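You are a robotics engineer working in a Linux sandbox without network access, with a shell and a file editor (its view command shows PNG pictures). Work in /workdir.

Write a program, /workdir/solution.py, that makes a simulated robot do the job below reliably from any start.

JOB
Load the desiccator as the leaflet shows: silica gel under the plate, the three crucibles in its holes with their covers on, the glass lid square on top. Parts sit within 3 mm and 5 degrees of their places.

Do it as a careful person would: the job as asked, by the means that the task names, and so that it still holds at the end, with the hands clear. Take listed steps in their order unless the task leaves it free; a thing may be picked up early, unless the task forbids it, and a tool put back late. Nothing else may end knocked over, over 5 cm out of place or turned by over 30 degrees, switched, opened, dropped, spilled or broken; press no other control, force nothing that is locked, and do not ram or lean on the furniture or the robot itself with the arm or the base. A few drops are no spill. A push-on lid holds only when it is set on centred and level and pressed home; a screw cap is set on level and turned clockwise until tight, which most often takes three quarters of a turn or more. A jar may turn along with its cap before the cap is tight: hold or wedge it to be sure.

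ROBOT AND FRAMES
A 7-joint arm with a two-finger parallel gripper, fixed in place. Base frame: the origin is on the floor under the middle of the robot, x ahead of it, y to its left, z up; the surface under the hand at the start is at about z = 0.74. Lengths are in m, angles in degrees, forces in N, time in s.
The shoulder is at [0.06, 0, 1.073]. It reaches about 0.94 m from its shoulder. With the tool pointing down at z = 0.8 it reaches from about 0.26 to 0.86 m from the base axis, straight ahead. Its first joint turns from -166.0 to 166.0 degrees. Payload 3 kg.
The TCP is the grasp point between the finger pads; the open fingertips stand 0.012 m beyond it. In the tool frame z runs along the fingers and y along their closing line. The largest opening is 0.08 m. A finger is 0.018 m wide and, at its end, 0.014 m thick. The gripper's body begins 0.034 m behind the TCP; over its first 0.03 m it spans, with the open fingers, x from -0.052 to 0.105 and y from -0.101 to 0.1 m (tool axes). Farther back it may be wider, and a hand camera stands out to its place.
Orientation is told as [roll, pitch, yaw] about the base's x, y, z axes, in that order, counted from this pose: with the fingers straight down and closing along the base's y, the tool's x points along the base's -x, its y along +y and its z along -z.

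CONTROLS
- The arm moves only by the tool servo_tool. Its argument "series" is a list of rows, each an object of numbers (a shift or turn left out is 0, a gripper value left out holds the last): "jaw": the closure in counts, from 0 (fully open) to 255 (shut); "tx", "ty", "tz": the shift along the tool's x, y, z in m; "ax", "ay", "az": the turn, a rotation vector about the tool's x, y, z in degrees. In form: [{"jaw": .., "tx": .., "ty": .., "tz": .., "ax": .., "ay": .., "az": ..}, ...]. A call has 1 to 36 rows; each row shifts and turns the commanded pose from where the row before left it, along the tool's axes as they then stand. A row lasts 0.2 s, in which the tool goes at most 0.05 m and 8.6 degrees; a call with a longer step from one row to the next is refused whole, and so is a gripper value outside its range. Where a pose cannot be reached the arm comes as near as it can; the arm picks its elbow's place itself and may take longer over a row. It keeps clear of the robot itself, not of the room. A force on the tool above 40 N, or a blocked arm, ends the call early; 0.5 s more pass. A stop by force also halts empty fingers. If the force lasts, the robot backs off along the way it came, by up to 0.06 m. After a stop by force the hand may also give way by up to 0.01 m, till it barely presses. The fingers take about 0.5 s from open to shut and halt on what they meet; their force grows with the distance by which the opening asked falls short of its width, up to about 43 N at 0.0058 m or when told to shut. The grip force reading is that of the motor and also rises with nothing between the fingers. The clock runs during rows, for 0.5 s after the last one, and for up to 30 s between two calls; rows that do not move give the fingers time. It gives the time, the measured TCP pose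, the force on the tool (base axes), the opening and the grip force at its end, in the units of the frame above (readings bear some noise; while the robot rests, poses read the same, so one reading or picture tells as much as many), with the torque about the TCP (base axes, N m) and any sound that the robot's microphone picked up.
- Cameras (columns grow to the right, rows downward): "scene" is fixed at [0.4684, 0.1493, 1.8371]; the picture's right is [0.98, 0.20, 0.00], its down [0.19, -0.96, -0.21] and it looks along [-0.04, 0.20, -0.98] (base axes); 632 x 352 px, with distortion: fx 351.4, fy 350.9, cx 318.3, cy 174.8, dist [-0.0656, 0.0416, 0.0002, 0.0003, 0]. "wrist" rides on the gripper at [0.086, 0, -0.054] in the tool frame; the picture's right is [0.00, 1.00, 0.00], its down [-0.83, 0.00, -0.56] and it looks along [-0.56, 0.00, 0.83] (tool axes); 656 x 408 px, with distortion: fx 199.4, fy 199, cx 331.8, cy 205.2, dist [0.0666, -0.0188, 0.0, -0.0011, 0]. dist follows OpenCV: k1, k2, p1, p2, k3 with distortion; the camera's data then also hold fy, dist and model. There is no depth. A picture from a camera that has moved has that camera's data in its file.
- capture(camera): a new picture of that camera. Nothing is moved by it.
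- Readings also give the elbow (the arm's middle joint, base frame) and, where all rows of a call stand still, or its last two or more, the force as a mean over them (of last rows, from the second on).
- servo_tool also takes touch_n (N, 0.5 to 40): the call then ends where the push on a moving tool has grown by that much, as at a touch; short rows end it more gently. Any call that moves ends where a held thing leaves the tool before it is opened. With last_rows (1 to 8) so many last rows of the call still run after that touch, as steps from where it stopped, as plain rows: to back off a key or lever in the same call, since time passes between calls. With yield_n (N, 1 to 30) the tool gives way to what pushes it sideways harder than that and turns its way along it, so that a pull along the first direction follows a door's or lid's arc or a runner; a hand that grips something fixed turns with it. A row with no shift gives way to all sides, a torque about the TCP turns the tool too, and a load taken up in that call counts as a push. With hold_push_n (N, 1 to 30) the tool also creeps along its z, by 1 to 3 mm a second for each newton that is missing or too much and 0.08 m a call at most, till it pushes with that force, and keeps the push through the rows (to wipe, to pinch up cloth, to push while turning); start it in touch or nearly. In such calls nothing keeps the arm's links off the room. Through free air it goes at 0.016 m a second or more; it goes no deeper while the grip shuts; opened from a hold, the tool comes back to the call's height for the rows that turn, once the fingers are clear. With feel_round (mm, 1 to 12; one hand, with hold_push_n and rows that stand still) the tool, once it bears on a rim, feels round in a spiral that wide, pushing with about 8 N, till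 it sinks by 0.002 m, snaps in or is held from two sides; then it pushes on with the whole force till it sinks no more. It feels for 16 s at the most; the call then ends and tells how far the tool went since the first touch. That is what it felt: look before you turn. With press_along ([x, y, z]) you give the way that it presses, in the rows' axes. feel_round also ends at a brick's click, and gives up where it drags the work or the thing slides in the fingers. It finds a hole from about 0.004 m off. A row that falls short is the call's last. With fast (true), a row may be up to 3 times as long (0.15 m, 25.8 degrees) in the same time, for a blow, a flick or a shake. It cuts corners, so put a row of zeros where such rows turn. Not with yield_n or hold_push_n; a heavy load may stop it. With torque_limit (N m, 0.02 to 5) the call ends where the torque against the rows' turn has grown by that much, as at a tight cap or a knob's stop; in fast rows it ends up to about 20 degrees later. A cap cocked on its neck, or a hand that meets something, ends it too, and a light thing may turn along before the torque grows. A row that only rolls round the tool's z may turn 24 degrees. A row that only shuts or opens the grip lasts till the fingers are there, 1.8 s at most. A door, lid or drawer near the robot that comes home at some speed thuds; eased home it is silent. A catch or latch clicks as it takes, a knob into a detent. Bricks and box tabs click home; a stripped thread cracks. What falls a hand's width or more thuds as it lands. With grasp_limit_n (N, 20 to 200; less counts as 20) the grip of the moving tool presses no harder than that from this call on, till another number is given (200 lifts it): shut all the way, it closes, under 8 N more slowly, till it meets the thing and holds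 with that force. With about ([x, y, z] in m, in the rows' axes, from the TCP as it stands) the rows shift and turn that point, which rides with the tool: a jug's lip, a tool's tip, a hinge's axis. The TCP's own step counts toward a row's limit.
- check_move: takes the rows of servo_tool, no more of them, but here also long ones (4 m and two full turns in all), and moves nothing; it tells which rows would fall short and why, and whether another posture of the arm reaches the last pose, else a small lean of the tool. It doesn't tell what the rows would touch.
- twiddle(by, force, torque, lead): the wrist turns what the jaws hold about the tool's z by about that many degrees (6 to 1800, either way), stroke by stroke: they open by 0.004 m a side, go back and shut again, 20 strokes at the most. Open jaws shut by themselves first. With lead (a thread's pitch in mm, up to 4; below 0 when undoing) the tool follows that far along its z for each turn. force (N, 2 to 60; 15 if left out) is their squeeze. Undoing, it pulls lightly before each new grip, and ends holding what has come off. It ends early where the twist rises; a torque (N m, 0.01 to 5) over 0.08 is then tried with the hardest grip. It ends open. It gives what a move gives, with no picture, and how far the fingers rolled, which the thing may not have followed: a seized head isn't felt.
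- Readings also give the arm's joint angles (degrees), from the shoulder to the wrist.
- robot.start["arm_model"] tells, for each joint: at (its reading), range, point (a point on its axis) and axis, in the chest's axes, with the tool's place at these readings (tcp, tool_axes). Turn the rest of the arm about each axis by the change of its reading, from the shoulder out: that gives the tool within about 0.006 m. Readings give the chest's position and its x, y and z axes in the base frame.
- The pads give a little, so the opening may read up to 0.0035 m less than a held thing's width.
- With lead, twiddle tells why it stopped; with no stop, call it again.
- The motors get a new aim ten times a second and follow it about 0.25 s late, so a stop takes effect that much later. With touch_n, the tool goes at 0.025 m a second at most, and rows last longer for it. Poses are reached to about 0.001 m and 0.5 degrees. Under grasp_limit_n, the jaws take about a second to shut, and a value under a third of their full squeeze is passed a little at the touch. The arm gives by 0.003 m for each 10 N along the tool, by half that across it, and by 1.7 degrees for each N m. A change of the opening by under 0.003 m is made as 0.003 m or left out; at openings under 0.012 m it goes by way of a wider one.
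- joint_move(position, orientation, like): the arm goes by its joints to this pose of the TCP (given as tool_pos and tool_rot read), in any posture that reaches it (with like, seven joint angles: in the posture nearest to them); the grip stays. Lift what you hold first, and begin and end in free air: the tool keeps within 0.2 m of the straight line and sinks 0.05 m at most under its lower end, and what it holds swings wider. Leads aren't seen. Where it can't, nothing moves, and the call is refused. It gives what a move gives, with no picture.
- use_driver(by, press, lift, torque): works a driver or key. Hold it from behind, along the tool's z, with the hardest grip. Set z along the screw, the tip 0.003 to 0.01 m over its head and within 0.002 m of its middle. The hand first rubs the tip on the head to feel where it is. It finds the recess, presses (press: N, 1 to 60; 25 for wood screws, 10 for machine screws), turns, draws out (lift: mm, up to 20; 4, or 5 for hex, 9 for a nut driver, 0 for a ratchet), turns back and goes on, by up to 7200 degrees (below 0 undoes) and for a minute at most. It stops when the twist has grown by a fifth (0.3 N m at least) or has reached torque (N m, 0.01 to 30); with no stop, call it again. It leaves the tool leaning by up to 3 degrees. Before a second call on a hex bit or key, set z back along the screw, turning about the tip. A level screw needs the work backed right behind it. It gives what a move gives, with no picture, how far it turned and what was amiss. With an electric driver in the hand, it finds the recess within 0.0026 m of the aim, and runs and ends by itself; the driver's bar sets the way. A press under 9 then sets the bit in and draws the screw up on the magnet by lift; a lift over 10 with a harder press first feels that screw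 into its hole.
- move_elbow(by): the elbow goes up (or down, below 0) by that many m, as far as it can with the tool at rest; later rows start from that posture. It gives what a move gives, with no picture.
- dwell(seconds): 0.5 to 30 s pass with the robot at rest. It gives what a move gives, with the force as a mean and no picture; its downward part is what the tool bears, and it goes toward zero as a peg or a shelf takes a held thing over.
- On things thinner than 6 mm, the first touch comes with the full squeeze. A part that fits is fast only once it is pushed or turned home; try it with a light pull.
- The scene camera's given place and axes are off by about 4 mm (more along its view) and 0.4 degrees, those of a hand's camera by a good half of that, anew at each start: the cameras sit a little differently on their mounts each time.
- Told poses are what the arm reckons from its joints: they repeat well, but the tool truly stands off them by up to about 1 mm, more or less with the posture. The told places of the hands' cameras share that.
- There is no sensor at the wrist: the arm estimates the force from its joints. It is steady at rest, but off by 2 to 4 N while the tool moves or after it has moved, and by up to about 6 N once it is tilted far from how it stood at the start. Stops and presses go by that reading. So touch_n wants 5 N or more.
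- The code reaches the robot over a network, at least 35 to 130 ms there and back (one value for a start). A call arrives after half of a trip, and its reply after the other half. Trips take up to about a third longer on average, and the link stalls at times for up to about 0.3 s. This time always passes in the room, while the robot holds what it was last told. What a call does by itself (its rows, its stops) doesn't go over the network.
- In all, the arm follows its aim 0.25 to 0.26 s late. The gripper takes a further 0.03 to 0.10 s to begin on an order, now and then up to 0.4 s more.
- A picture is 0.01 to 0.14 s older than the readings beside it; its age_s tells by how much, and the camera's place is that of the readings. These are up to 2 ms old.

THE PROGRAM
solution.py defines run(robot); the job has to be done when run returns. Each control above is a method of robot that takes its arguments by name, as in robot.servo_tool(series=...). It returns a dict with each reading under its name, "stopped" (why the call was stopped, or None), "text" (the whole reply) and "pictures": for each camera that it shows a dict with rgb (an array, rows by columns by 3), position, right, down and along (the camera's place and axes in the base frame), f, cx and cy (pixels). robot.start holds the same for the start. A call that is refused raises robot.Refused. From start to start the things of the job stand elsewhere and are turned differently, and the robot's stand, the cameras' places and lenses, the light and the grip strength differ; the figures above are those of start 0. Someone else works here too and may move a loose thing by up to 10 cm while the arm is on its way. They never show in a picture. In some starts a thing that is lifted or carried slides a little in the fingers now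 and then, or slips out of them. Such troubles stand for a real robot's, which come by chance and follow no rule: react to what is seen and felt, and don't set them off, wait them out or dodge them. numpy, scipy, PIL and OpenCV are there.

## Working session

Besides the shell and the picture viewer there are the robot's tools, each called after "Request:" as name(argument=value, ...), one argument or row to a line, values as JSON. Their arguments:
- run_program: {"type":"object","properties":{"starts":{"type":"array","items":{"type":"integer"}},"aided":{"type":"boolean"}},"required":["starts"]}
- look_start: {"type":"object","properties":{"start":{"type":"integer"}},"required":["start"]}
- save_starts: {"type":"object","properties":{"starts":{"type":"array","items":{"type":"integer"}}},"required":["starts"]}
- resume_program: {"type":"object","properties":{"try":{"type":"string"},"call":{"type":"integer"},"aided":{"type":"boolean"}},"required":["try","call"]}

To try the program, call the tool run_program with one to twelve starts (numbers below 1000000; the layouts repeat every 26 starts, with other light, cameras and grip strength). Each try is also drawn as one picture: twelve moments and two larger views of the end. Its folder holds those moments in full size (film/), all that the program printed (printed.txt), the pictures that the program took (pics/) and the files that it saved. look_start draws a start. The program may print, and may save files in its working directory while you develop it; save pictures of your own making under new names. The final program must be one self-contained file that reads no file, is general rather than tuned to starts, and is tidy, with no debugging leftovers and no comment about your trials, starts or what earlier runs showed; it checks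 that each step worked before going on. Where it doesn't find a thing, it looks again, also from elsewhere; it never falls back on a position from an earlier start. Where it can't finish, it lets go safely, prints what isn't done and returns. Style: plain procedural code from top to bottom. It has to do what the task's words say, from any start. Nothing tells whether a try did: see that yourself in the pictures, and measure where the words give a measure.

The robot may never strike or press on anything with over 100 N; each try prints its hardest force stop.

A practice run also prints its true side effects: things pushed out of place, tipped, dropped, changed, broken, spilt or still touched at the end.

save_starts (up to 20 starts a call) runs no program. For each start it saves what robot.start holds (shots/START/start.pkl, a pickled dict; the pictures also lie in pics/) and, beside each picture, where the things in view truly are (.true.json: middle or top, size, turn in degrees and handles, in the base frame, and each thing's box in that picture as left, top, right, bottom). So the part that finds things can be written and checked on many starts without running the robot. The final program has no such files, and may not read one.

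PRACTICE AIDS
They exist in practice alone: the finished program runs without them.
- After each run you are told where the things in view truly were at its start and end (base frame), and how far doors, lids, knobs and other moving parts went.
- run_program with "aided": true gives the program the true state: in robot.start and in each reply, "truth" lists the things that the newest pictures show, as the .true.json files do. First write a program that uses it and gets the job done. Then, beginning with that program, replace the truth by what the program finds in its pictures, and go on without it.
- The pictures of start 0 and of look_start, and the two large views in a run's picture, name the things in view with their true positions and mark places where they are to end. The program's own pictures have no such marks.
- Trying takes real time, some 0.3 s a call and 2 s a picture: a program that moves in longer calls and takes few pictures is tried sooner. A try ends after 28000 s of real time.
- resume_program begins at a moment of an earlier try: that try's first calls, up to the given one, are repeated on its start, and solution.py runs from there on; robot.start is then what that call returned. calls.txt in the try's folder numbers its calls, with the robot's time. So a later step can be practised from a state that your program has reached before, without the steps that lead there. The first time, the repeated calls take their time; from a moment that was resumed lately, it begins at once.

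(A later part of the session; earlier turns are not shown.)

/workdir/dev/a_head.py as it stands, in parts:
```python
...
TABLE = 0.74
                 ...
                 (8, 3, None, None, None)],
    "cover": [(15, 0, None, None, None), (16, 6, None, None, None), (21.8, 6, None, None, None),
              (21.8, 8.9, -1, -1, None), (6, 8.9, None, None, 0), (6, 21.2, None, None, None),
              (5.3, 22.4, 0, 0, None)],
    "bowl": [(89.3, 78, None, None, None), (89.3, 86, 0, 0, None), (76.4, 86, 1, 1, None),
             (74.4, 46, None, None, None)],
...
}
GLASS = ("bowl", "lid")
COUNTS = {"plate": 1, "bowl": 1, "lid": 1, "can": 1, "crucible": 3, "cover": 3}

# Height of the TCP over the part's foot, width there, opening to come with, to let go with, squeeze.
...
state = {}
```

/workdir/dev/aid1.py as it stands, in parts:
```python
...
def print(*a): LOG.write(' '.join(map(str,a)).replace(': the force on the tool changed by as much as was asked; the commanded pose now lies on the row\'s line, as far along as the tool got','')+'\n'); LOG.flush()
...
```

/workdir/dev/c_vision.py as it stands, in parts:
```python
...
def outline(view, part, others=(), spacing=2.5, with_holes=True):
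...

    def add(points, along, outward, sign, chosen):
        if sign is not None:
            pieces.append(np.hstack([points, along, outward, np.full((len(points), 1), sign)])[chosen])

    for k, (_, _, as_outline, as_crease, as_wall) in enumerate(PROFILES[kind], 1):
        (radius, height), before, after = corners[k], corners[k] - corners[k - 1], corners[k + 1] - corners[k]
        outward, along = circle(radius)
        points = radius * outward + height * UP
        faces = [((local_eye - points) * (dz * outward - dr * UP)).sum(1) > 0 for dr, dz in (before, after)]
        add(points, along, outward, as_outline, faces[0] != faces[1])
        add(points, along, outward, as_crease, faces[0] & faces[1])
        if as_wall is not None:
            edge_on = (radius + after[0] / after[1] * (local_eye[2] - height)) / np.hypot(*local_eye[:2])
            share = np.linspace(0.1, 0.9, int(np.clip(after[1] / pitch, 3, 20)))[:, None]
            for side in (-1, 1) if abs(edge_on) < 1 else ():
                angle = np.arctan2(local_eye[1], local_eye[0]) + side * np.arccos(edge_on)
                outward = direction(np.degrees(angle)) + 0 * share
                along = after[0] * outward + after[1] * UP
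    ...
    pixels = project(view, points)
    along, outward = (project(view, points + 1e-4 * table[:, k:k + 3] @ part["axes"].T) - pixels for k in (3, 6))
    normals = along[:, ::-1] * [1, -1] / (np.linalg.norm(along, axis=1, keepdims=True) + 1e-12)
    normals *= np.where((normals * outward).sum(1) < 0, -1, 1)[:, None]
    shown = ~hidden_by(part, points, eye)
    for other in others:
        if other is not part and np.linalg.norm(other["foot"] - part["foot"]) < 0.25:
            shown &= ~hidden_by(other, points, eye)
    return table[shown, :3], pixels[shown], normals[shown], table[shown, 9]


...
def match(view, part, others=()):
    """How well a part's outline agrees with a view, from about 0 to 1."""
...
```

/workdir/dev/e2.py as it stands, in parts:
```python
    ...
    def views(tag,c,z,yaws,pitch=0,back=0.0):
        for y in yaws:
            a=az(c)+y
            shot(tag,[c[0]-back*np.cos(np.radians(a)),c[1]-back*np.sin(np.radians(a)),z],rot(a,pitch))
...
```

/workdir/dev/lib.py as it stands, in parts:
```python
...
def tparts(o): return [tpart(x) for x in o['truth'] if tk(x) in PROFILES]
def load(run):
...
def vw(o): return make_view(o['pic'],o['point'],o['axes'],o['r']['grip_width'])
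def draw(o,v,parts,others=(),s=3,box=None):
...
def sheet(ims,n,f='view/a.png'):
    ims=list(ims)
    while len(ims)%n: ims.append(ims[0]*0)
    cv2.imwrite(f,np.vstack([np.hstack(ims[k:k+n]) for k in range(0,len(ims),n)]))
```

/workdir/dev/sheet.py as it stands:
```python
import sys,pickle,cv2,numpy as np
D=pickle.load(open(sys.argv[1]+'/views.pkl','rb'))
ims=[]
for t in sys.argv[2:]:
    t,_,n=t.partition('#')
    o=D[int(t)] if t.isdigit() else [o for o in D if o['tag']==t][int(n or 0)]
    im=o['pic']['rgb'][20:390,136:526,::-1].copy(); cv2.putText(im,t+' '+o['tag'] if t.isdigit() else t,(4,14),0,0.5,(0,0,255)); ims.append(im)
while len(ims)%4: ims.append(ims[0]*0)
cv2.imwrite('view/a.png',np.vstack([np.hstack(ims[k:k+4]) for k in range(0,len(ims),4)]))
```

```bash
cd /workdir; python3 dev/sheet.py runs/008_start19 'cover0 hover' 'cover0 down' 'cover0 shut' 'cover0 lifted' 'cover0 over' 'cover0 near' 'cover0 set' 'cover0 after' 'crucible1 lifted' 'crucible1 over' 'crucible1 near' 'crucible1 after'; cat runs/008_start19/log.txt | cut -c1-200 | head -70
```

```text
can plan 0 0.0 0.0
   can shut held [  0.   0. -34.] tilt 0 w 0.0551 26.0 F [1.1, -0.3, 0.9] None [] t 49.5
   can lifted held [  1.   0. -33.] tilt 0 w 0.0551 25.9 F [0.2, 1.0, 0.8] None [] t 51.0
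   can over held [  0.   0. -33.] tilt 0 w 0.0551 26.1 F [-0.3, 0.0, 0.0] None [] t 56.9
   can near held [  1.   0. -34.] tilt 0 w 0.0551 26.1 F [0.0, -0.1, 0.7] None [] t 59.1
   can set held [  1.  -0. -34.] tilt 0 w 0.0551 25.5 F [-0.6, -0.3, 0.6] None [] t 64.2
   MOVED can after [0.54  0.466 0.827] [0.54  0.466 0.746] 0
   result [1. 0. 0.] 0 42.0
plate plan 0 0.0 0.0
   plate shut held [  0.  -1. -44.] tilt 0 w 0.0135 26.7 F [0.2, 1.0, 1.4] None [] t 77.3
   plate lifted held [ -1.  -1. -45.] tilt 0 w 0.0135 26.1 F [0.5, 1.0, -1.6] None [] t 78.9
   plate over held [ -1.  -1. -44.] tilt 0 w 0.0135 26.4 F [-0.8, 0.4, -1.8] None [] t 83.8
   plate near held [ -1.  -0. -44.] tilt 0 w 0.0135 26.1 F [-0.4, -0.1, -1.5] None [] t 85.2
   plate set held [ -1.  -1. -44.] tilt 0 w 0.0135 26.3 F [-0.1, 1.0, -0.3] stopped in row 18 [] t 89.5
   result [0. 0. 0.] 0 -58.0
crucible0 plan 0 67.5 -7.5
   crucible0 shut held [  0.   1. -41.] tilt 0 w 0.0382 26.1 F [0.5, 0.0, 2.3] None [] t 103.0
   crucible0 lifted held [ -0.   0. -42.] tilt 0 w 0.0382 26.0 F [-0.1, 0.7, 0.6] None [] t 104.6
   crucible0 over held [  1.  -0. -42.] tilt 0 w 0.0382 26.6 F [0.0, 0.2, 1.6] None [] t 108.8
   crucible0 near held [  1.   1. -41.] tilt 0 w 0.0382 26.4 F [0.2, 0.8, 0.8] None [] t 110.5
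   crucible0 set held [  1.   1. -41.] tilt 0 w 0.0382 26.3 F [0.3, -0.6, 2.0] stopped in row 10 [] t 113.3
   result [-0.  0.  0.] 0 -107.0
crucible1 plan 0 -15.0 -75.0
   crucible1 shut held [ -0.  -0. -41.] tilt 0 w 0.0382 25.8 F [-0.8, 0.7, 1.0] None [] t 127.2
   crucible1 lifted held [  0.  -0. -41.] tilt 0 w 0.0382 26.0 F [0.4, 0.5, 1.2] None [] t 128.8
   crucible1 over held [  0.  -0. -41.] tilt 0 w 0.0382 26.5 F [-0.2, 0.6, 1.8] None [] t 133.2
   crucible1 near held [ -0.   1. -42.] tilt 0 w 0.0382 25.7 F [-0.4, 0.3, -0.3] None [] t 135.0
   crucible1 set held [  0.  -0. -41.] tilt 0 w 0.0382 25.9 F [0.0, -0.1, 2.5] stopped in row 9 [] t 137.6
   result [ 0. -0.  0.] 0 -82.0
crucible2 plan 0 0.0 52.5
   crucible2 shut held [  1.  -0. -42.] tilt 0 w 0.0385 26.3 F [0.7, 0.7, 2.1] None [] t 151.8
   crucible2 lifted held [ -0.   0. -41.] tilt 0 w 0.0385 25.9 F [0.7, 1.2, 0.8] None [] t 153.3
   crucible2 over held [  0.  -1. -42.] tilt 1 w 0.0385 25.8 F [-0.3, -0.3, 0.7] None [] t 157.9
   crucible2 near held [  1.  -1. -42.] tilt 0 w 0.0385 25.8 F [0.0, 0.5, 1.7] None [] t 159.7
   crucible2 set held [ -0.  -0. -42.] tilt 0 w 0.0385 26.0 F [-0.1, 0.8, 0.9] stopped in row 9 [] t 162.4
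   result [-0. -0.  0.] 0 30.0
cover0 plan 0 0.0 0.0
   cover0 shut held [  1.  -0. -24.] tilt 1 w 0.0117 26.0 F [0.7, 1.0, 2.9] None [] t 176.2
   cover0 lifted held [  1.   0. -24.] tilt 1 w 0.0117 25.6 F [-0.8, 1.3, 0.7] None [] t 177.8
   cover0 over held [  1.  -0. -24.] tilt 1 w 0.0117 26.3 F [-0.6, 0.6, 1.2] None [] t 182.2
   cover0 near held [  0.   0. -24.] tilt 1 w 0.0117 26.2 F [-0.1, 0.1, 0.8] None [] t 183.6
   cover0 set held [  1.  -0. -24.] tilt 1 w 0.0117 26.5 F [-0.6, -0.3, 1.9] stopped in row 10 [] t 186.4
   result [ 1.  0. -0.] 1 164.0
cover1 plan 0 0.0 7.5
   cover1 shut held [  0.   0. -23.] tilt 0 w 0.0117 26.0 F [0.1, 0.7, 2.0] None [] t 199.8
   cover1 lifted held [  0.  -0. -23.] tilt 0 w 0.0117 26.0 F [-0.4, -0.1, 1.1] None [] t 201.3
   cover1 over held [  1.  -0. -23.] tilt 1 w 0.0117 26.2 F [0.4, 1.2, 1.7] None [] t 205.8
   cover1 near held [  0.   0. -23.] tilt 0 w 0.0117 25.9 F [-0.6, 0.4, 1.1] None [] t 207.2
   cover1 set held [  1.   0. -22.] tilt 1 w 0.0117 25.7 F [-0.2, 0.8, 2.6] stopped in row 10 [] t 209.9
   result [ 1.  0. -0.] 1 -12.0
cover2 plan 0 0.0 0.0
   cover2 shut held [  0.   0. -23.] tilt 0 w 0.0117 26.4 F [-0.6, 0.8, 2.8] None [] t 225.6
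   cover2 lifted held [  0.   0. -23.] tilt 0 w 0.0117 26.6 F [-0.3, 0.6, 1.5] None [] t 227.2
   cover2 over held [  1.  -0. -23.] tilt 0 w 0.0117 25.6 F [0.4, 1.4, 1.3] None [] t 231.6
   cover2 near held [  0.   0. -23.] tilt 0 w 0.0117 25.9 F [-0.5, 0.9, 2.2] None [] t 233.0
   cover2 set held [  1.  -0. -23.] tilt 0 w 0.0117 26.2 F [-0.2, 0.5, 2.8] stopped in row 10 [] t 235.7
   result [ 1.  0. -0.] 0 -19.0
lid plan 0 0.0 0.0
   lid shut held [  0.   0. -71.] tilt 0 w 0.0338 25.8 F [-0.1, 1.2, 1.9] None [] t 249.8
   lid lifted held [  0.   1. -71.] tilt 0 w 0.0338 26.3 F [0.6, 2.1, -1.5] None [] t 251.4
   lid over held [  0.   1. -71.] tilt 0 w 0.0338 26.0 F [-0.9, 1.4, -2.5] None [] t 255.8
   lid near held [ -0.   0. -70.] tilt 0 w 0.0338 26.2 F [-0.6, 1.7, -1.9] None [] t 257.2
   lid set held [  0.  -0. -71.] tilt 0 w 0.0338 25.8 F [-0.8, 1.8, 0.1] stopped in row 9 [] t 259.8
   result [1. 0. 0.] 0 -70.0
```

View /workdir/view/a.png

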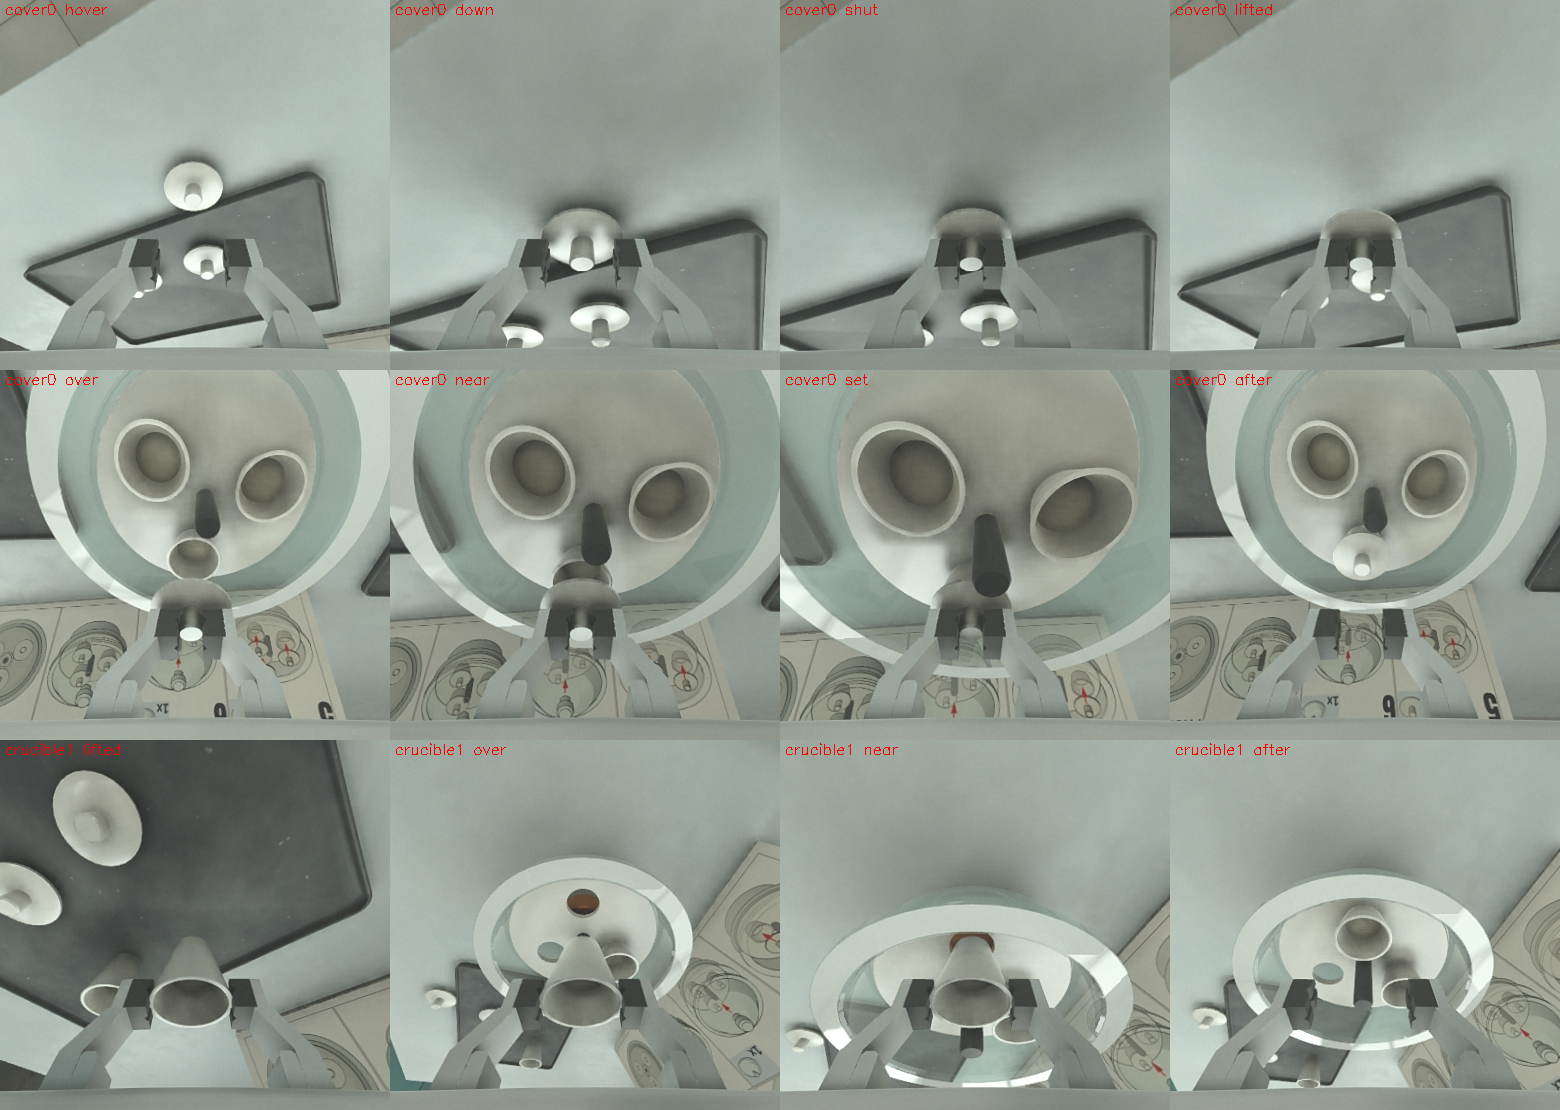

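```bash
cd /workdir; cat > dev/t_z.py <<'E'
exec(open('/workdir/dev/lib.py').read())
cals=pickle.load(open('dev/cals.pkl','rb')); ims=[]
for run in ['runs/008_start19','runs/008_start3','runs/008_start14']:
    D=load(run); state['mount_error']=cals[run]
    for tag in ('cover1 hover','cover1 lifted','cover1 over','cover1 near','cover1 after'):
        o=[o for o in D if o['tag']==tag][0]; T=tparts(o); t=min([p for p in T if p['kind']=='cover'],key=lambda p:np.linalg.norm(p['foot'][:2]-o['point'][:2]))
        v=vw(o); ims.append(draw(o,v,[t],T,s=4 if 'hover' not in tag and 'after' not in tag else 5,box=380))
sheet(ims,5)
E
python3 dev/t_z.py
python3 - <<'E'
import glob,re,numpy as np
for f in sorted(glob.glob('/workdir/runs/00[78]_*/log.txt')):
    cur={}
    for l in open(f):
        m=re.match(r'\s+(\w+) (shut|lifted|over|near|set) held \[(.*?)\] tilt (\d+)',l)
        if m:
            v=np.array(m[3].split(),float)
            if m[2]=='shut': cur=v
            elif abs(v[2]-cur[2])>1.5 or abs(np.hypot(*v[:2])-np.hypot(*cur[:2]))>1.6: print(f[-16:-8],l[:110].strip(),cur)
E
```

```text
_start15 crucible0 over held [  -1.   -3. -149.] tilt 1 w 0.0223 0.0 F [-0.6, 0.2, -0.8] stopped in row 4: the held [ -0.   0. -42.]
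_start15 lid over held [ -0.  -1. -76.] tilt 0 w 0.0333 32.4 F [-1.1, -0.5, -5.7] None [] t 285.4 [ -0.  -1. -72.]
_start15 lid near held [ -1.   0. -75.] tilt 0 w 0.0333 32.5 F [1.0, -0.4, -5.1] None [] t 286.6 [ -0.  -1. -72.]
_start15 lid set held [  0.   0. -76.] tilt 0 w 0.0331 32.2 F [-0.8, -0.8, -3.6] stopped in row 10 [] t 289.4 [ -0.  -1. -72.]
_start21 crucible2 near held [ -1.   2. -41.] tilt 1 w 0.0385 20.8 F [-2.3, -1.1, -0.4] None [] t 125.1 [  0.   0. -42.]
_start23 lid lifted held [  -1.    2. -102.] tilt 0 w 0.0 14.0 F [0.1, -0.8, -1.1] stopped in row 4: the held thing [ -0.   0. -72.]
_start23 lid over held [-105.  235. -189.] tilt 0 w 0.0 14.6 F [0.1, 0.6, 0.4] None [] t 214.3 [ -0.   0. -72.]
```

View /workdir/view/a.png

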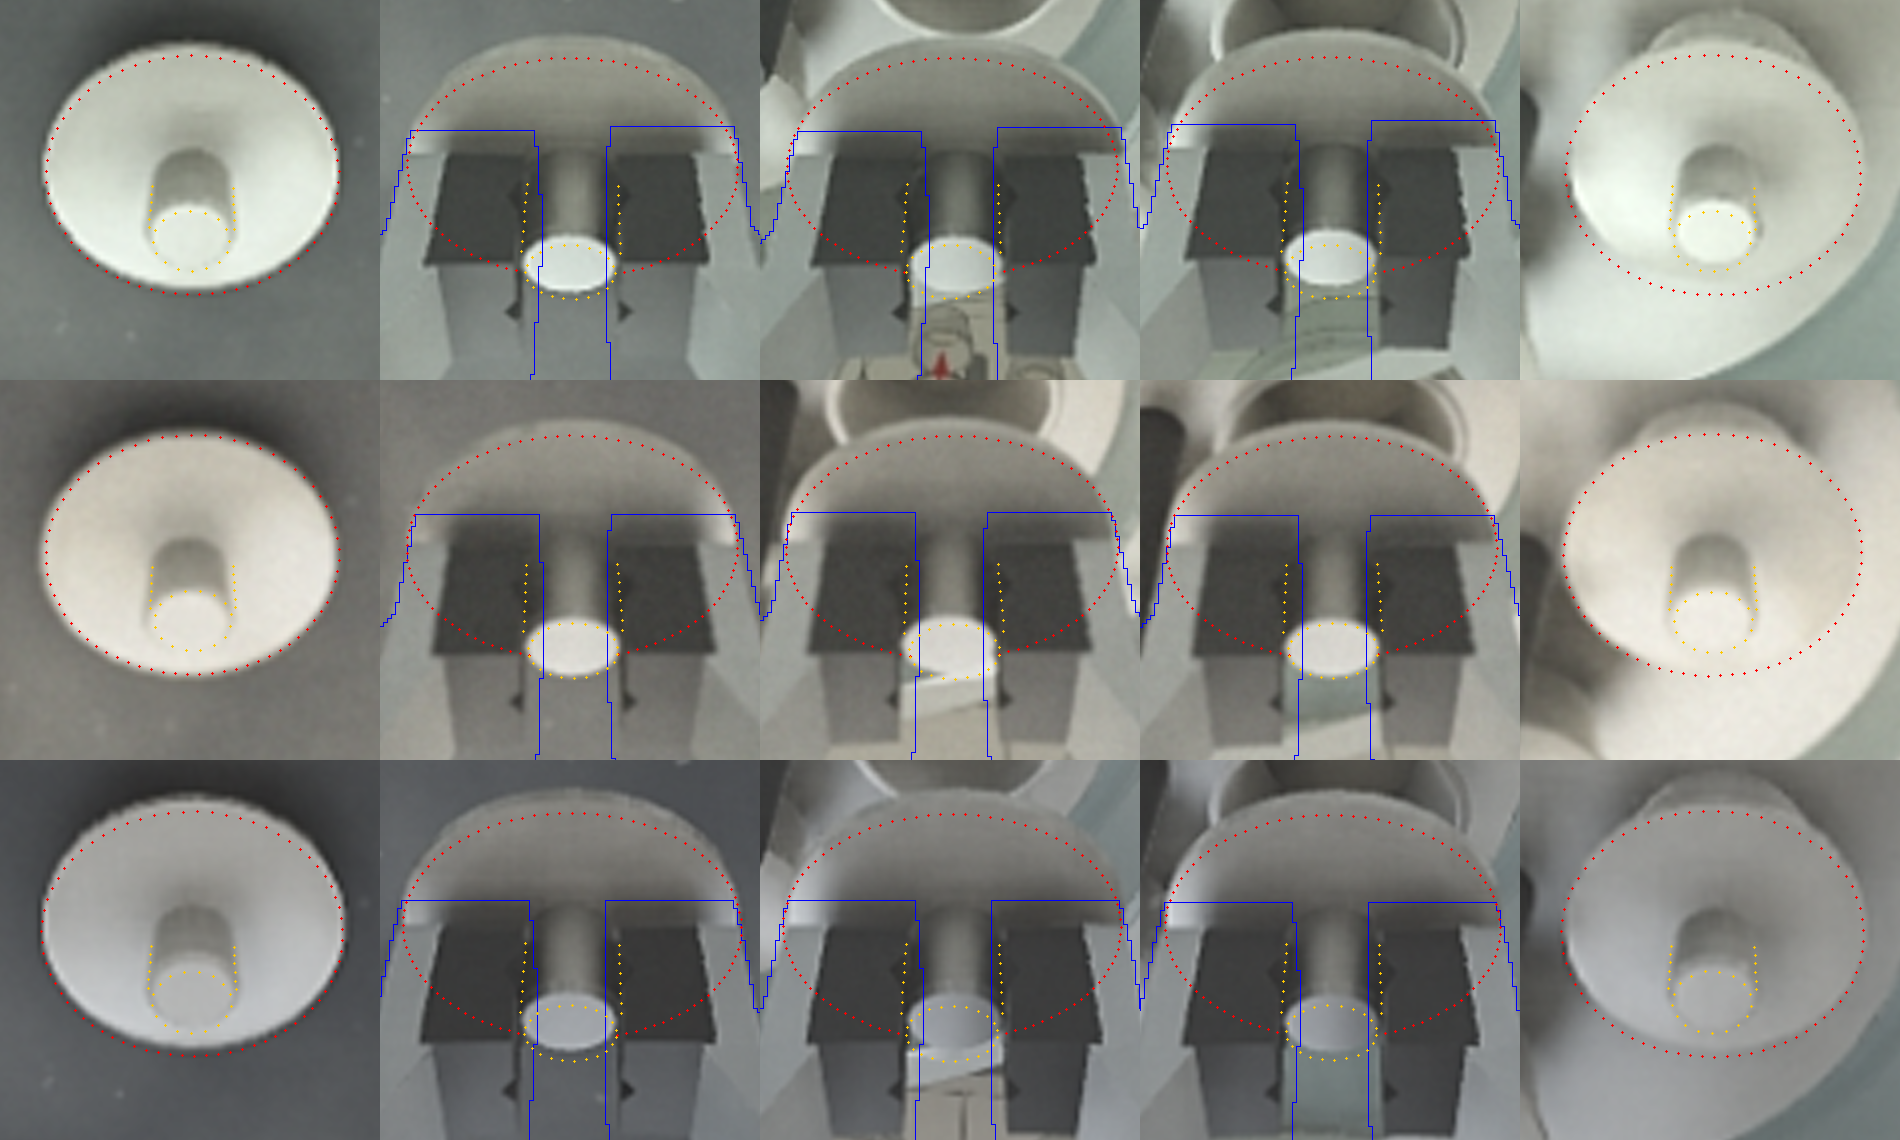

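```bash
cd /workdir; cat dev/t_dim.py; python3 - <<'E'
import pickle
D=pickle.load(open('/workdir/runs/008_start19/views.pkl','rb'))
for x in D[-1]['truth']: print(x)
print(D[1]['r'].keys()); print(D[1]['pic'].keys())
E
```

```text
exec(open('/workdir/dev/lib.py').read())
import collections
cals=pickle.load(open('dev/cals.pkl','rb')); S=collections.defaultdict(list)
for run in list(cals)[:9]:
    D=load(run); state['mount_error']=cals[run]
    for o in D:
        w=o['tag'].split()
        if len(w)<2 or w[1] not in('hover','down') : continue
        k=w[0].rstrip('012').replace('stage','can'); T=tparts(o); c=[p for p in T if p['kind']==k]
        if not c or w[0][-1] in '02': continue
        t=min(c,key=lambda p:np.linalg.norm(p['foot'][:2]-o['point'][:2]))
        if t['tilt']>0: continue
        v=vw(o); f,m=locate(v,t,T,reach=0.003,rise_spread=0.0002,tilt_spread=0.02)
        e=edge_points(v,f,[p for p in T if p is not t],2.5)
        v={a:v[a] for a in ('told_place','told_axes','focal','centre','dist')}
        S[k].append((v,f,e,cals[run]))
for k,L in S.items():
    C=corners_of(k)[1:-1]; n=len(C)
    W=[]
    for v,f,e,cal in L:
        r=np.hypot(e[0][:,0],e[0][:,1]); z=e[0][:,2]; w=np.zeros((len(r),n))
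        for j in range(n): w[:,j]=(np.abs(r-C[j,0])<1e-5)&(np.abs(z-C[j,1])<1e-5)
        for j in range(n-1):
            if C[j+1,1]>C[j,1]:
                s=(z-C[j,1])/(C[j+1,1]-C[j,1]); on=(s>0.01)&(s<0.99)&(np.abs(r-C[j,0]-s*(C[j+1,0]-C[j,0]))<1e-5)
                w[on,j]=1-s[on]; w[on,j+1]=s[on]
        W.append(w)
    def res(x):
        d=x[:2*n].reshape(n,2); out=[x[:2*n]/0.003]
        for i,((v,f,e,cal),w) in enumerate(zip(L,W)):
            dd=w@d; rad=e[0]*[1,1,0]; rad/=np.linalg.norm(rad,axis=1)[:,None]
            sh=x[2*n+3*i:2*n+3*i+3]
            out+= [misfit(v,changed(f,np.r_[sh,0,0,0]),(e[0]+rad*dd[:,:1]+UP*dd[:,1:],)+e[1:],cal),sh/[.0005,.0005,.0003]]
        return np.concatenate(out)
    x=least_squares(res,np.zeros(2*n+3*len(L)),x_scale=1e-3).x
    print(k,len(L),[(round(a,1),round(b,1),int(c)) for (a,b),c in zip(((C+x[:2*n].reshape(n,2))*1000).tolist(),sum(w.sum(0) for w in W))])
{'name': 'desiccator bowl', 'centre': [0.539, 0.466, 0.783], 'size': [0.18, 0.18, 0.086], 'yaw': -56.0, 'tilt': 0, 'foot_top_z': [0.74, 0.826]}
{'name': 'porcelain plate', 'centre': [0.539, 0.466, 0.812], 'size': [0.146, 0.146, 0.052], 'yaw': -58.0, 'tilt': 0, 'foot_top_z': [0.786, 0.838]}
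{'name': 'crucible', 'centre': [0.572, 0.487, 0.794], 'size': [0.04, 0.04, 0.04], 'yaw': -107.0, 'tilt': 1, 'foot_top_z': [0.774, 0.815]}
{'name': 'crucible cover', 'centre': [0.573, 0.487, 0.819], 'size': [0.044, 0.044, 0.022], 'yaw': 164.0, 'tilt': 1, 'foot_top_z': [0.807, 0.831]}
{'name': 'crucible cover', 'centre': [0.506, 0.484, 0.819], 'size': [0.044, 0.044, 0.022], 'yaw': -12.0, 'tilt': 0, 'foot_top_z': [0.808, 0.83]}
{'name': 'crucible cover', 'centre': [0.541, 0.427, 0.819], 'size': [0.044, 0.044, 0.022], 'yaw': -19.0, 'tilt': 0, 'foot_top_z': [0.808, 0.83]}
{'name': 'desiccator lid', 'centre': [0.54, 0.466, 0.865], 'size': [0.18, 0.18, 0.078], 'yaw': -70.0, 'tilt': 0, 'foot_top_z': [0.826, 0.904]}
{'name': 'desiccator leaflet', 'centre': [0.764, 0.581, 0.873], 'size': [0.42, 0.193, 0.265], 'yaw': -42.0, 'tilt': 0, 'foot_top_z': [0.74, 1.005]}
{'name': 'crucible tray', 'centre': [0.7, 0.24, 0.745], 'size': [0.29, 0.2, 0.01], 'yaw': -45.0, 'tilt': 0, 'foot_top_z': [0.74, 0.75]}
{'name': 'desiccator tray', 'centre': [0.297, 0.648, 0.745], 'size': [0.2, 0.38, 0.01], 'yaw': -47.0, 'tilt': 0, 'foot_top_z': [0.74, 0.75]}
dict_keys(['stopped', 'text', 't', 'tool_pos', 'tool_rot', 'force', 'wrist_torque', 'grip_width', 'grip_force', 'joint angles', 'elbow', "joints allow a turn about the tool's z of", 'chest position', 'chest axes', 'truth'])
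dict_keys(['position', 'right', 'down', 'along', 'f', 'cx', 'cy', 'fy', 'dist', 'model', 'age_s', 'rgb'])
```

```bash
cd /workdir; python3 - <<'E'
import re
s=open('dev/a_head.py').read()
old=s[s.index('    "cover": [(15, 0'):s.index('    "bowl": [(89.3')]
new='''    "cover": [(15, 0, None, None, None), (16, 6, None, None, None), (21.8, 6, -1, None, None),
              (21.8, 8.9, -1, None, None), (6, 8.9, None, None, 0), (6, 21.2, None, None, None),
              (5.6, 22, 0, -1, None)],
'''
open('dev/a_head.py','w').write(s.replace(old,new))
s=open('dev/c_vision.py').read()
s=s.replace('''    return table[shown, :3], pixels[shown], normals[shown], table[shown, 9]
''','''    signs = table[:, 9]
    if kind in PORCELAIN and part["foot"][2] > TABLE + 0.02:
        signs = signs * (table[:, 10] == 0)
    return table[shown, :3], pixels[shown], normals[shown], signs[shown]
''')
s=s.replace('''    def add(points, along, outward, sign, chosen):
        if sign is not None:
            pieces.append(np.hstack([points, along, outward, np.full((len(points), 1), sign)])[chosen])
''','''    def add(points, along, outward, sign, chosen, outer=False):
        if sign is not None:
            pieces.append(np.hstack([points, along, outward, np.tile([sign, outer], (len(points), 1))])[chosen])
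''')
s=s.replace("as_outline, faces[0] != faces[1])","as_outline, faces[0] != faces[1], outer=after[1] > 0 or before[1] > 0)")
open('dev/c_vision.py','w').write(s)
s=open('dev/a_head.py').read()
s=s.replace('GLASS = ("bowl", "lid")\n','GLASS = ("bowl", "lid")\nPORCELAIN = ("crucible", "cover")\n')
open('dev/a_head.py','w').write(s)
E
sed -i "s/if w\[1\] not in('hover','down')/XX/" dev/t_dim.py; python3 dev/t_dim.py; python3 dev/t_held.py; python3 dev/t_loc.py
```

```text
can 14 [(27.6, 1.0, 774), (27.5, 29.6, 1104)]
plate 18 [(72.9, 0.0, 0), (72.9, 4.6, 1925), (6.7, 5.3, 554), (6.9, 50.5, 357), (6.1, 51.3, 68)]
crucible 18 [(10.1, -0.3, 551), (19.9, 40.0, 1560), (17.7, 39.9, 1091), (8.0, 3.0, 0)]
cover 18 [(15.0, 0.0, 0), (16.0, 6.0, 0), (21.3, 5.9, 614), (22.0, 8.1, 512), (5.7, 8.8, 125), (6.3, 21.2, 125), (5.4, 22.2, 368)]
lid 20 [(89.6, 0.0, 0), (89.6, 6.1, 2677), (79.5, 6.3, 2625), (11.0, 50.0, 0), (11.0, 58.0, 0), (16.8, 61.8, 486), (16.9, 73.9, 831), (12.9, 77.9, 663)]
('can', 'lifted') 8 mean [ 0.5  -0.26 -0.3  -0.02 -0.01  0.81] sd [0.69 0.48 0.38 0.14 0.23] minmatch 0.57
('can', 'near') 8 mean [ 0.52 -0.02 -0.28 -0.07 -0.11  0.82] sd [0.63 0.44 0.19 0.43 0.38] minmatch 0.69
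('can', 'over') 8 mean [ 0.76 -0.12  0.25 -0.1   0.38  0.73] sd [0.7  0.39 0.77 0.85 0.41] minmatch 0.52
('cover', 'lifted') 18 mean [ 1.12 -0.02  0.32  0.1   0.03  0.9 ] sd [0.83 0.35 0.27 0.91 0.89] minmatch 0.64
('cover', 'near') 18 mean [ 0.76 -0.26  0.12  0.47  0.19  0.74] sd [1.1  0.44 0.83 2.77 0.94] minmatch 0.51
('cover', 'over') 18 mean [ 0.53 -0.21  0.43  1.83  0.51  0.72] sd [1.04 0.64 1.27 3.51 0.93] minmatch 0.54
('crucible', 'lifted') 23 mean [ 0.7   0.09 -0.02 -0.21 -0.1   0.87] sd [0.82 0.31 0.6  0.36 0.32] minmatch 0.65
('crucible', 'near') 22 mean [ 1.64 -0.09  0.69 -0.46 -0.22  0.68] sd [1.5  0.48 0.69 0.5  0.47] minmatch 0.54
('crucible', 'over') 22 mean [ 1.67  0.11  0.51 -0.63 -0.27  0.68] sd [0.9  0.56 0.72 0.73 0.52] minmatch 0.40
('lid', 'lifted') 11 mean [ 0.6  -0.14 -0.16  0.54 -0.03  0.64] sd [1.01 0.65 0.39 1.31 0.15] minmatch 0.41
('lid', 'near') 11 mean [ 0.26 -0.21 -0.27  0.02 -0.1   0.59] sd [0.75 0.44 0.24 0.33 0.18] minmatch 0.41
('lid', 'over') 11 mean [ 0.18 -0.05 -0.01  0.01  0.06  0.59] sd [0.62 0.44 0.51 0.33 0.25] minmatch 0.40
('plate', 'lifted') 11 mean [ 0.03  0.18 -0.04 -0.09  0.01  0.96] sd [0.64 0.45 0.23 0.09 0.11] minmatch 0.87
('plate', 'near') 11 mean [ 0.16  0.01  0.13  0.77 -0.1   0.76] sd [0.61 0.48 0.96 1.04 0.25] minmatch 0.56
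('plate', 'over') 11 mean [-0.29 -0.13  0.05  0.23  0.12  0.79] sd [0.55 0.48 0.36 0.18 0.21] minmatch 0.74
20.65407371520996
007_start0 cover0 hover 7 6.0 0.83 | 007_start0 cover0 down 7 6.0 0.78 | 008_start10 stage after 8 7.8 0.9 | 008_start10 can hover 8 7.8 0.93 | 008_start10 can down 8 7.9 0.85 | 008_start10 crucible0 after 8 8.5 0.92 | 008_start10 crucible2 after 5 4.4 0.95 | 008_start10 cover0 after 9 7.9 0.69 | 008_start10 cover2 after 6 7.7 0.71 | 008_start11 stage after 8 7.5 0.9 | 008_start11 can hover 8 7.8 0.91 | 008_start11 can down 8 8.0 0.84 | 008_start15 stage after 8 7.3 0.94 | 008_start15 can hover 8 7.6 0.95 | 008_start15 can down 8 7.7 0.9 | 008_start15 crucible0 after 7 7.3 0.95 | 008_start15 crucible1 after 4 3.8 0.94 | 008_start15 crucible2 after 3 3.7 0.92 | 008_start15 cover0 hover 7 5.4 0.78 | 008_start15 cover0 down 7 4.8 0.78 | 008_start15 cover0 after 9 7.8 0.79 | 008_start21 cover0 hover 8 6.0 0.89 | 008_start21 cover0 down 8 5.4 0.64 | 008_start21 cover0 hover 8 6.7 0.89 | 008_start21 cover0 down 8 5.5 0.68 | 008_start3 stage after 8 7.7 0.93 | 008_start3 can hover 8 7.7 0.94 | 008_start3 can down 8 8.1 0.89 | 008_start3 plate after 7 7.0 0.98 | 008_start3 crucible0 after 5 4.3 0.78 | 008_start3 cover0 hover 7 6.4 0.84 | 008_start3 cover0 down 7 5.9 0.82 | 008_start3 cover0 after 3 1.4 0.65 | 008_start3 cover2 after 5 6.5 0.71 | 008_start7 stage after 8 7.8 0.92 | 008_start7 can hover 8 8.0 0.96 | 008_start7 can down 8 8.0 0.92 | 008_start7 crucible0 after 6 5.0 0.84 | 008_start7 crucible1 after 3 3.9 0.85 | 008_start7 cover0 after 6 4.8 0.78 | 008_start7 cover1 after 5 5.5 0.73 | 008_start7 cover2 after 3 4.1 0.75 | 
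('can', 'after') 3 mean [0.77 0.03 0.26 0.95 0.11 0.96] sd [0.57 0.74 0.31 0.31 0.13] minmatch 0.95
('can', 'down') 8 mean [ 0.18 -0.15 -0.43  0.47 -0.01  0.83] sd [0.54 0.25 0.21 0.3  0.16] minmatch 0.71
('can', 'hover') 8 mean [ 0.32 -0.16 -0.15 -0.05  0.02  0.92] sd [0.65 0.25 0.42 0.4  0.25] minmatch 0.88
('cover', 'after') 24 mean [-0.39  0.08 -1.34 -1.59 -0.03  0.78] sd [0.68 0.54 0.66 1.13 0.76] minmatch 0.66
('cover', 'down') 29 mean [ 2.09 -0.02  0.78 -1.09 -0.12  0.89] sd [0.69 0.46 0.34 0.22 0.14] minmatch 0.82
('cover', 'hover') 29 mean [-0.27  0.04 -0.65 -1.81 -0.07  0.85] sd [0.78 0.44 0.43 0.36 0.24] minmatch 0.76
('crucible', 'after') 24 mean [ 1.21 -0.14  0.9  -0.46  0.12  0.89] sd [0.91 0.62 0.75 0.51 0.74] minmatch 0.74
('crucible', 'down') 34 mean [ 0.4   0.03 -0.05  0.04  0.07  0.88] sd [0.82 0.42 0.26 0.1  0.1 ] minmatch 0.65
('crucible', 'hover') 34 mean [ 0.3   0.11  0.18  0.14 -0.12  0.95] sd [0.75 0.36 0.31 0.28 0.17] minmatch 0.91
('lid', 'after') 11 mean [0.18 0.04 0.24 0.3  0.06 0.64] sd [0.79 0.47 0.24 0.14 0.06] minmatch 0.51
('lid', 'down') 12 mean [ 0.22 -0.16 -0.17  0.09  0.02  0.78] sd [0.57 0.64 0.17 0.07 0.07] minmatch 0.65
('lid', 'hover') 12 mean [ 0.39 -0.18  0.37  0.08  0.01  0.83] sd [0.58 0.62 0.25 0.06 0.06] minmatch 0.71
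('plate', 'after') 8 mean [-0.71  0.05 -0.67  0.22  0.03  0.97] sd [0.75 0.64 0.25 0.1  0.09] minmatch 0.95
('plate', 'down') 11 mean [-0.09 -0.    0.1   0.11 -0.    0.95] sd [0.71 0.47 0.15 0.07 0.09] minmatch 0.94
('plate', 'hover') 11 mean [-0.   -0.03 -0.05 -0.01 -0.03  0.97] sd [0.75 0.32 0.18 0.08 0.08] minmatch 0.96
```

```bash
cd /workdir; for s in 7 10 15 3 11 14; do echo "== $s"; grep -E "result|plan|crucible. set|can set|plate set" runs/008_start$s/log.txt | cut -c1-120 | head -17 | sed 's/None.*//; s/\[\] t.*//' | awk '{printf "%s; ", $0} END {print ""}' | tr -s ' '; done
```

```text
== 7
stage plan -10 180.0 180.0; result [-1. -0. 4.] 8 141.0; can plan 0 0.0 0.0; can set held [ 0. -1. -35.] tilt 8 w 0.0549 42.0 F [-0.5, -0.1, 0.1] ; result [ 8. -3. 13.] 90 -109.0; plate plan 0 0.0 0.0; plate set held [ -1. 0. -44.] tilt 0 w 0.0138 42.1 F [-0.5, -0.3, -2.0] stopped in row 14 ; result [-1. 0. 15.] 0 -52.0; crucible0 plan 0 -37.5 0.0; crucible0 set held [ 0. 2. -42.] tilt 0 w 0.0382 22.5 F [0.3, 2.5, 2.0] ; result [-1. -1. 0.] 6 4.0; crucible1 plan 0 -15.0 -60.0; crucible1 set held [ -0. 0. -41.] tilt 0 w 0.0384 21.9 F [0.0, 1.1, 1.0] ; result [ 0. -1. 0.] 3 -71.0; crucible2 plan 5 0.0 52.5; crucible2 set held [ -0. 0. -42.] tilt 0 w 0.0386 23.1 F [-0.3, 1.2, -0.2] stopped in row 9 ; result [1. 1. 0.] 1 27.0; 
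== 10
stage plan 5 0.0 0.0; result [-0. 1. 3.] 8 -72.0; can plan 0 0.0 0.0; can set held [ 1. -0. -35.] tilt 7 w 0.0549 41.3 F [1.0, 0.8, 0.5] ; result [26. -5. 15.] 50 -49.0; plate plan 0 0.0 0.0; plate set held [ -1. 0. -43.] tilt 0 w 0.0137 40.5 F [0.4, 2.2, 0.7] stopped in row 11 ; result [-4. 2. 14.] 11 -50.0; crucible0 plan 0 -7.5 7.5; crucible0 set held [ -0. 0. -42.] tilt 1 w 0.0382 22.3 F [0.1, 3.3, 1.9] ; result [ 2. -0. -13.] 8 -15.0; crucible1 plan 0 -7.5 -52.5; crucible1 set held [ 0. 1. -42.] tilt 2 w 0.0382 23.6 F [-0.9, 0.9, 3.3] stopped in row 8 ; result [ 7. -5. -5.] 33 -72.0; crucible2 plan 5 0.0 52.5; crucible2 set held [ -0. -0. -43.] tilt 0 w 0.0382 22.0 F [0.1, 2.7, 1.7] ; result [ 3. -1. -12.] 5 23.0; 
== 15
stage plan 5 0.0 0.0; result [-1. 1. 3.] 8 103.0; can plan 0 0.0 0.0; can set held [ 0. -1. -33.] tilt 8 w 0.0551 31.9 F [-0.8, 0.2, -0.3] ; result [20. -3. 13.] 90 82.0; plate plan 0 0.0 0.0; plate set held [ -0. -1. -45.] tilt 0 w 0.0136 32.1 F [-0.6, -0.1, -3.3] stopped in row 13 ; result [-5. 2. 13.] 11 -49.0; crucible0 plan 0 -15.0 0.0; crucible0 plan 0 -15.0 0.0; crucible0 set held [ 0. -0. -43.] tilt 1 w 0.0383 24.9 F [1.2, 2.6, 2.9] ; result [-0. 1. 3.] 7 -11.0; crucible1 plan 0 -7.5 -67.5; crucible1 set held [ -0. 0. -42.] tilt 1 w 0.0383 25.6 F [0.0, -1.9, 0.6] ; result [ 2. -3. -7.] 4 -76.0; crucible2 plan 0 0.0 45.0; crucible2 set held [ 1. -1. -42.] tilt 3 w 0.0383 25.4 F [1.6, 0.3, -0.6] stopped in row 8 ; 
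== 3
stage plan 5 0.0 0.0; result [ 0. -0. 4.] 8 43.0; can plan 5 0.0 0.0; can set held [ 0. -1. -35.] tilt 8 w 0.0551 26.5 F [0.9, -1.4, -0.5] ; result [-2. 1. 13.] 90 74.0; plate plan 0 0.0 0.0; plate set held [ 0. 0. -44.] tilt 0 w 0.0137 27.7 F [0.8, -1.4, 0.8] stopped in row 13 ; result [-1. -2. 15.] 7 -61.0; crucible0 plan 0 -15.0 0.0; crucible0 set held [ -1. -1. -41.] tilt 1 w 0.0385 27.1 F [-0.9, -2.3, 1.8] ; result [ 1. 5. -4.] 5 -17.0; crucible1 plan 0 0.0 -60.0; crucible1 set held [ -0. -1. -41.] tilt 0 w 0.0382 26.7 F [-0.1, -1.4, 1.8] stopped in row 9 ; result [0. 3. 0.] 2 -84.0; crucible2 plan 5 0.0 60.0; crucible2 set held [ -1. 0. -42.] tilt 0 w 0.0382 26.7 F [1.1, 0.1, 2.1] ; result [ 1. -0. -4.] 1 34.0; 
== 11
stage plan 5 -30.0 0.0; result [1. 1. 3.] 8 -67.0; can plan 0 0.0 0.0; can set held [ -1. -1. -33.] tilt 8 w 0.0553 26.8 F [-0.8, -0.6, -3.1] ; result [ 9. -26. 15.] 54 -19.0; plate plan 0 0.0 0.0; plate set held [ -0. 0. -44.] tilt 0 w 0.0138 26.1 F [-0.4, -0.5, -4.4] stopped in row 12 ; result [0. 1. 0.] 0 -96.0; crucible0 plan 0 -15.0 0.0; crucible0 set held [ -0. 0. -43.] tilt 0 w 0.0381 27.0 F [0.3, -1.2, 0.8] stopped in row 9 ; result [0. 0. 0.] 0 -64.0; crucible1 plan 0 -7.5 -60.0; crucible1 set held [ 0. -0. -41.] tilt 1 w 0.0382 26.9 F [0.5, -0.1, -0.2] stopped in row 9 ; result [-0. 0. 0.] 1 -123.0; crucible2 plan 5 0.0 60.0; crucible2 set held [ -0. -0. -42.] tilt 0 w 0.0384 27.3 F [-0.6, -1.3, 0.1] stopped in row 8 ; result [-0. -0. 2.] 0 -12.0; 
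== 14
can plan 0 0.0 0.0; can set held [ 0. 0. -35.] tilt 1 w 0.0544 27.9 F [-0.1, -0.5, -1.2] ; result [0. 0. 0.] 0 176.0; plate plan 0 0.0 0.0; plate set held [ -0. 1. -44.] tilt 0 w 0.0138 29.3 F [-1.1, 0.8, 0.6] ; result [ 1. -1. 0.] 0 -53.0; crucible0 plan 0 -22.5 -15.0; crucible0 set held [ 0. 0. -42.] tilt 1 w 0.0382 23.2 F [-1.1, -0.4, 1.3] stopped in row 9 ; result [-0. 1. 0.] 1 -20.0; crucible1 plan 0 -15.0 -75.0; crucible1 set held [ 1. -0. -41.] tilt 0 w 0.0382 22.7 F [-0.7, -0.9, 1.5] stopped in row 9 ; result [-0. -0. 0.] 0 -77.0; crucible2 plan 0 0.0 45.0; crucible2 set held [ -0. -0. -42.] tilt 1 w 0.0384 22.2 F [-0.3, -2.1, 5.4] ; result [ 0. -0. 0.] 1 34.0; cover0 plan 0 0.0 0.0; result [ 1. 0. -0.] 0 -121.0; 
```

```bash
cd /workdir; grep -E "MOVED.*(hover|down|calib|bowl)|not seen|stop " runs/00[78]*/log.txt | cut -c1-170; python3 - <<'E'
import pickle,glob,numpy as np
for run in sorted(glob.glob('/workdir/runs/00[5678]_*')):
    try: D=pickle.load(open(run+'/views.pkl','rb'))
    except Exception as e: continue
    last={}
    for i,o in enumerate(D):
        for x in o.get('truth',[]):
            n=x['name']
            if n in('crucible','crucible cover'): continue
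            c=np.array(x['centre'])
            if n in last and np.linalg.norm(c-last[n][0])>0.004 and n.split()[-1] not in o['tag'] and n.split()[-1] not in last[n][1] and 'stage' not in o['tag']: print(run[-11:],n,last[n],c,o['tag'])
            last[n]=(c,o['tag'])
E
ls runs/008_start19; cat runs/008_start19/printed.txt | head -20
```

```text
runs/008_start21/log.txt:   stop stopped in row 12
008_start10 silica gel can (array([0.64 , 0.344, 0.776]), 'crucible0 near') [0.637 0.34  0.761] crucible0 set
008_start10 porcelain plate (array([0.61 , 0.351, 0.826]), 'crucible0 near') [0.613 0.35  0.812] crucible0 set
008_start11 silica gel can (array([ 0.717, -0.107,  0.776]), 'plate near') [ 0.708 -0.094  0.761] plate set
/008_start3 porcelain plate (array([0.62 , 0.347, 0.828]), 'crucible0 set') [0.621 0.353 0.828] crucible0 after
/008_start3 porcelain plate (array([0.621, 0.353, 0.828]), 'crucible1 over') [0.619 0.346 0.827] crucible1 near
/008_start3 porcelain plate (array([0.62 , 0.347, 0.827]), 'crucible2 near') [0.618 0.341 0.827] crucible2 set
/008_start3 porcelain plate (array([0.618, 0.341, 0.827]), 'cover0 near') [0.622 0.349 0.828] cover0 set
/008_start3 porcelain plate (array([0.62 , 0.347, 0.827]), 'cover2 near') [0.619 0.342 0.827] cover2 set
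/008_start3 porcelain plate (array([0.619, 0.342, 0.827]), 'cover2 set') [0.62  0.347 0.827] cover2 after
/008_start7 silica gel can (array([0.629, 0.456, 0.773]), 'crucible0 near') [0.626 0.453 0.773] crucible0 set
/008_start7 porcelain plate (array([0.618, 0.457, 0.827]), 'crucible1 lifted') [0.62  0.462 0.827] crucible1 over
/008_start7 porcelain plate (array([0.62 , 0.462, 0.827]), 'crucible1 near') [0.618 0.458 0.827] crucible1 set
calls.txt
film
film.png
log.txt
pics
printed.txt
solution.py
views.pkl
```

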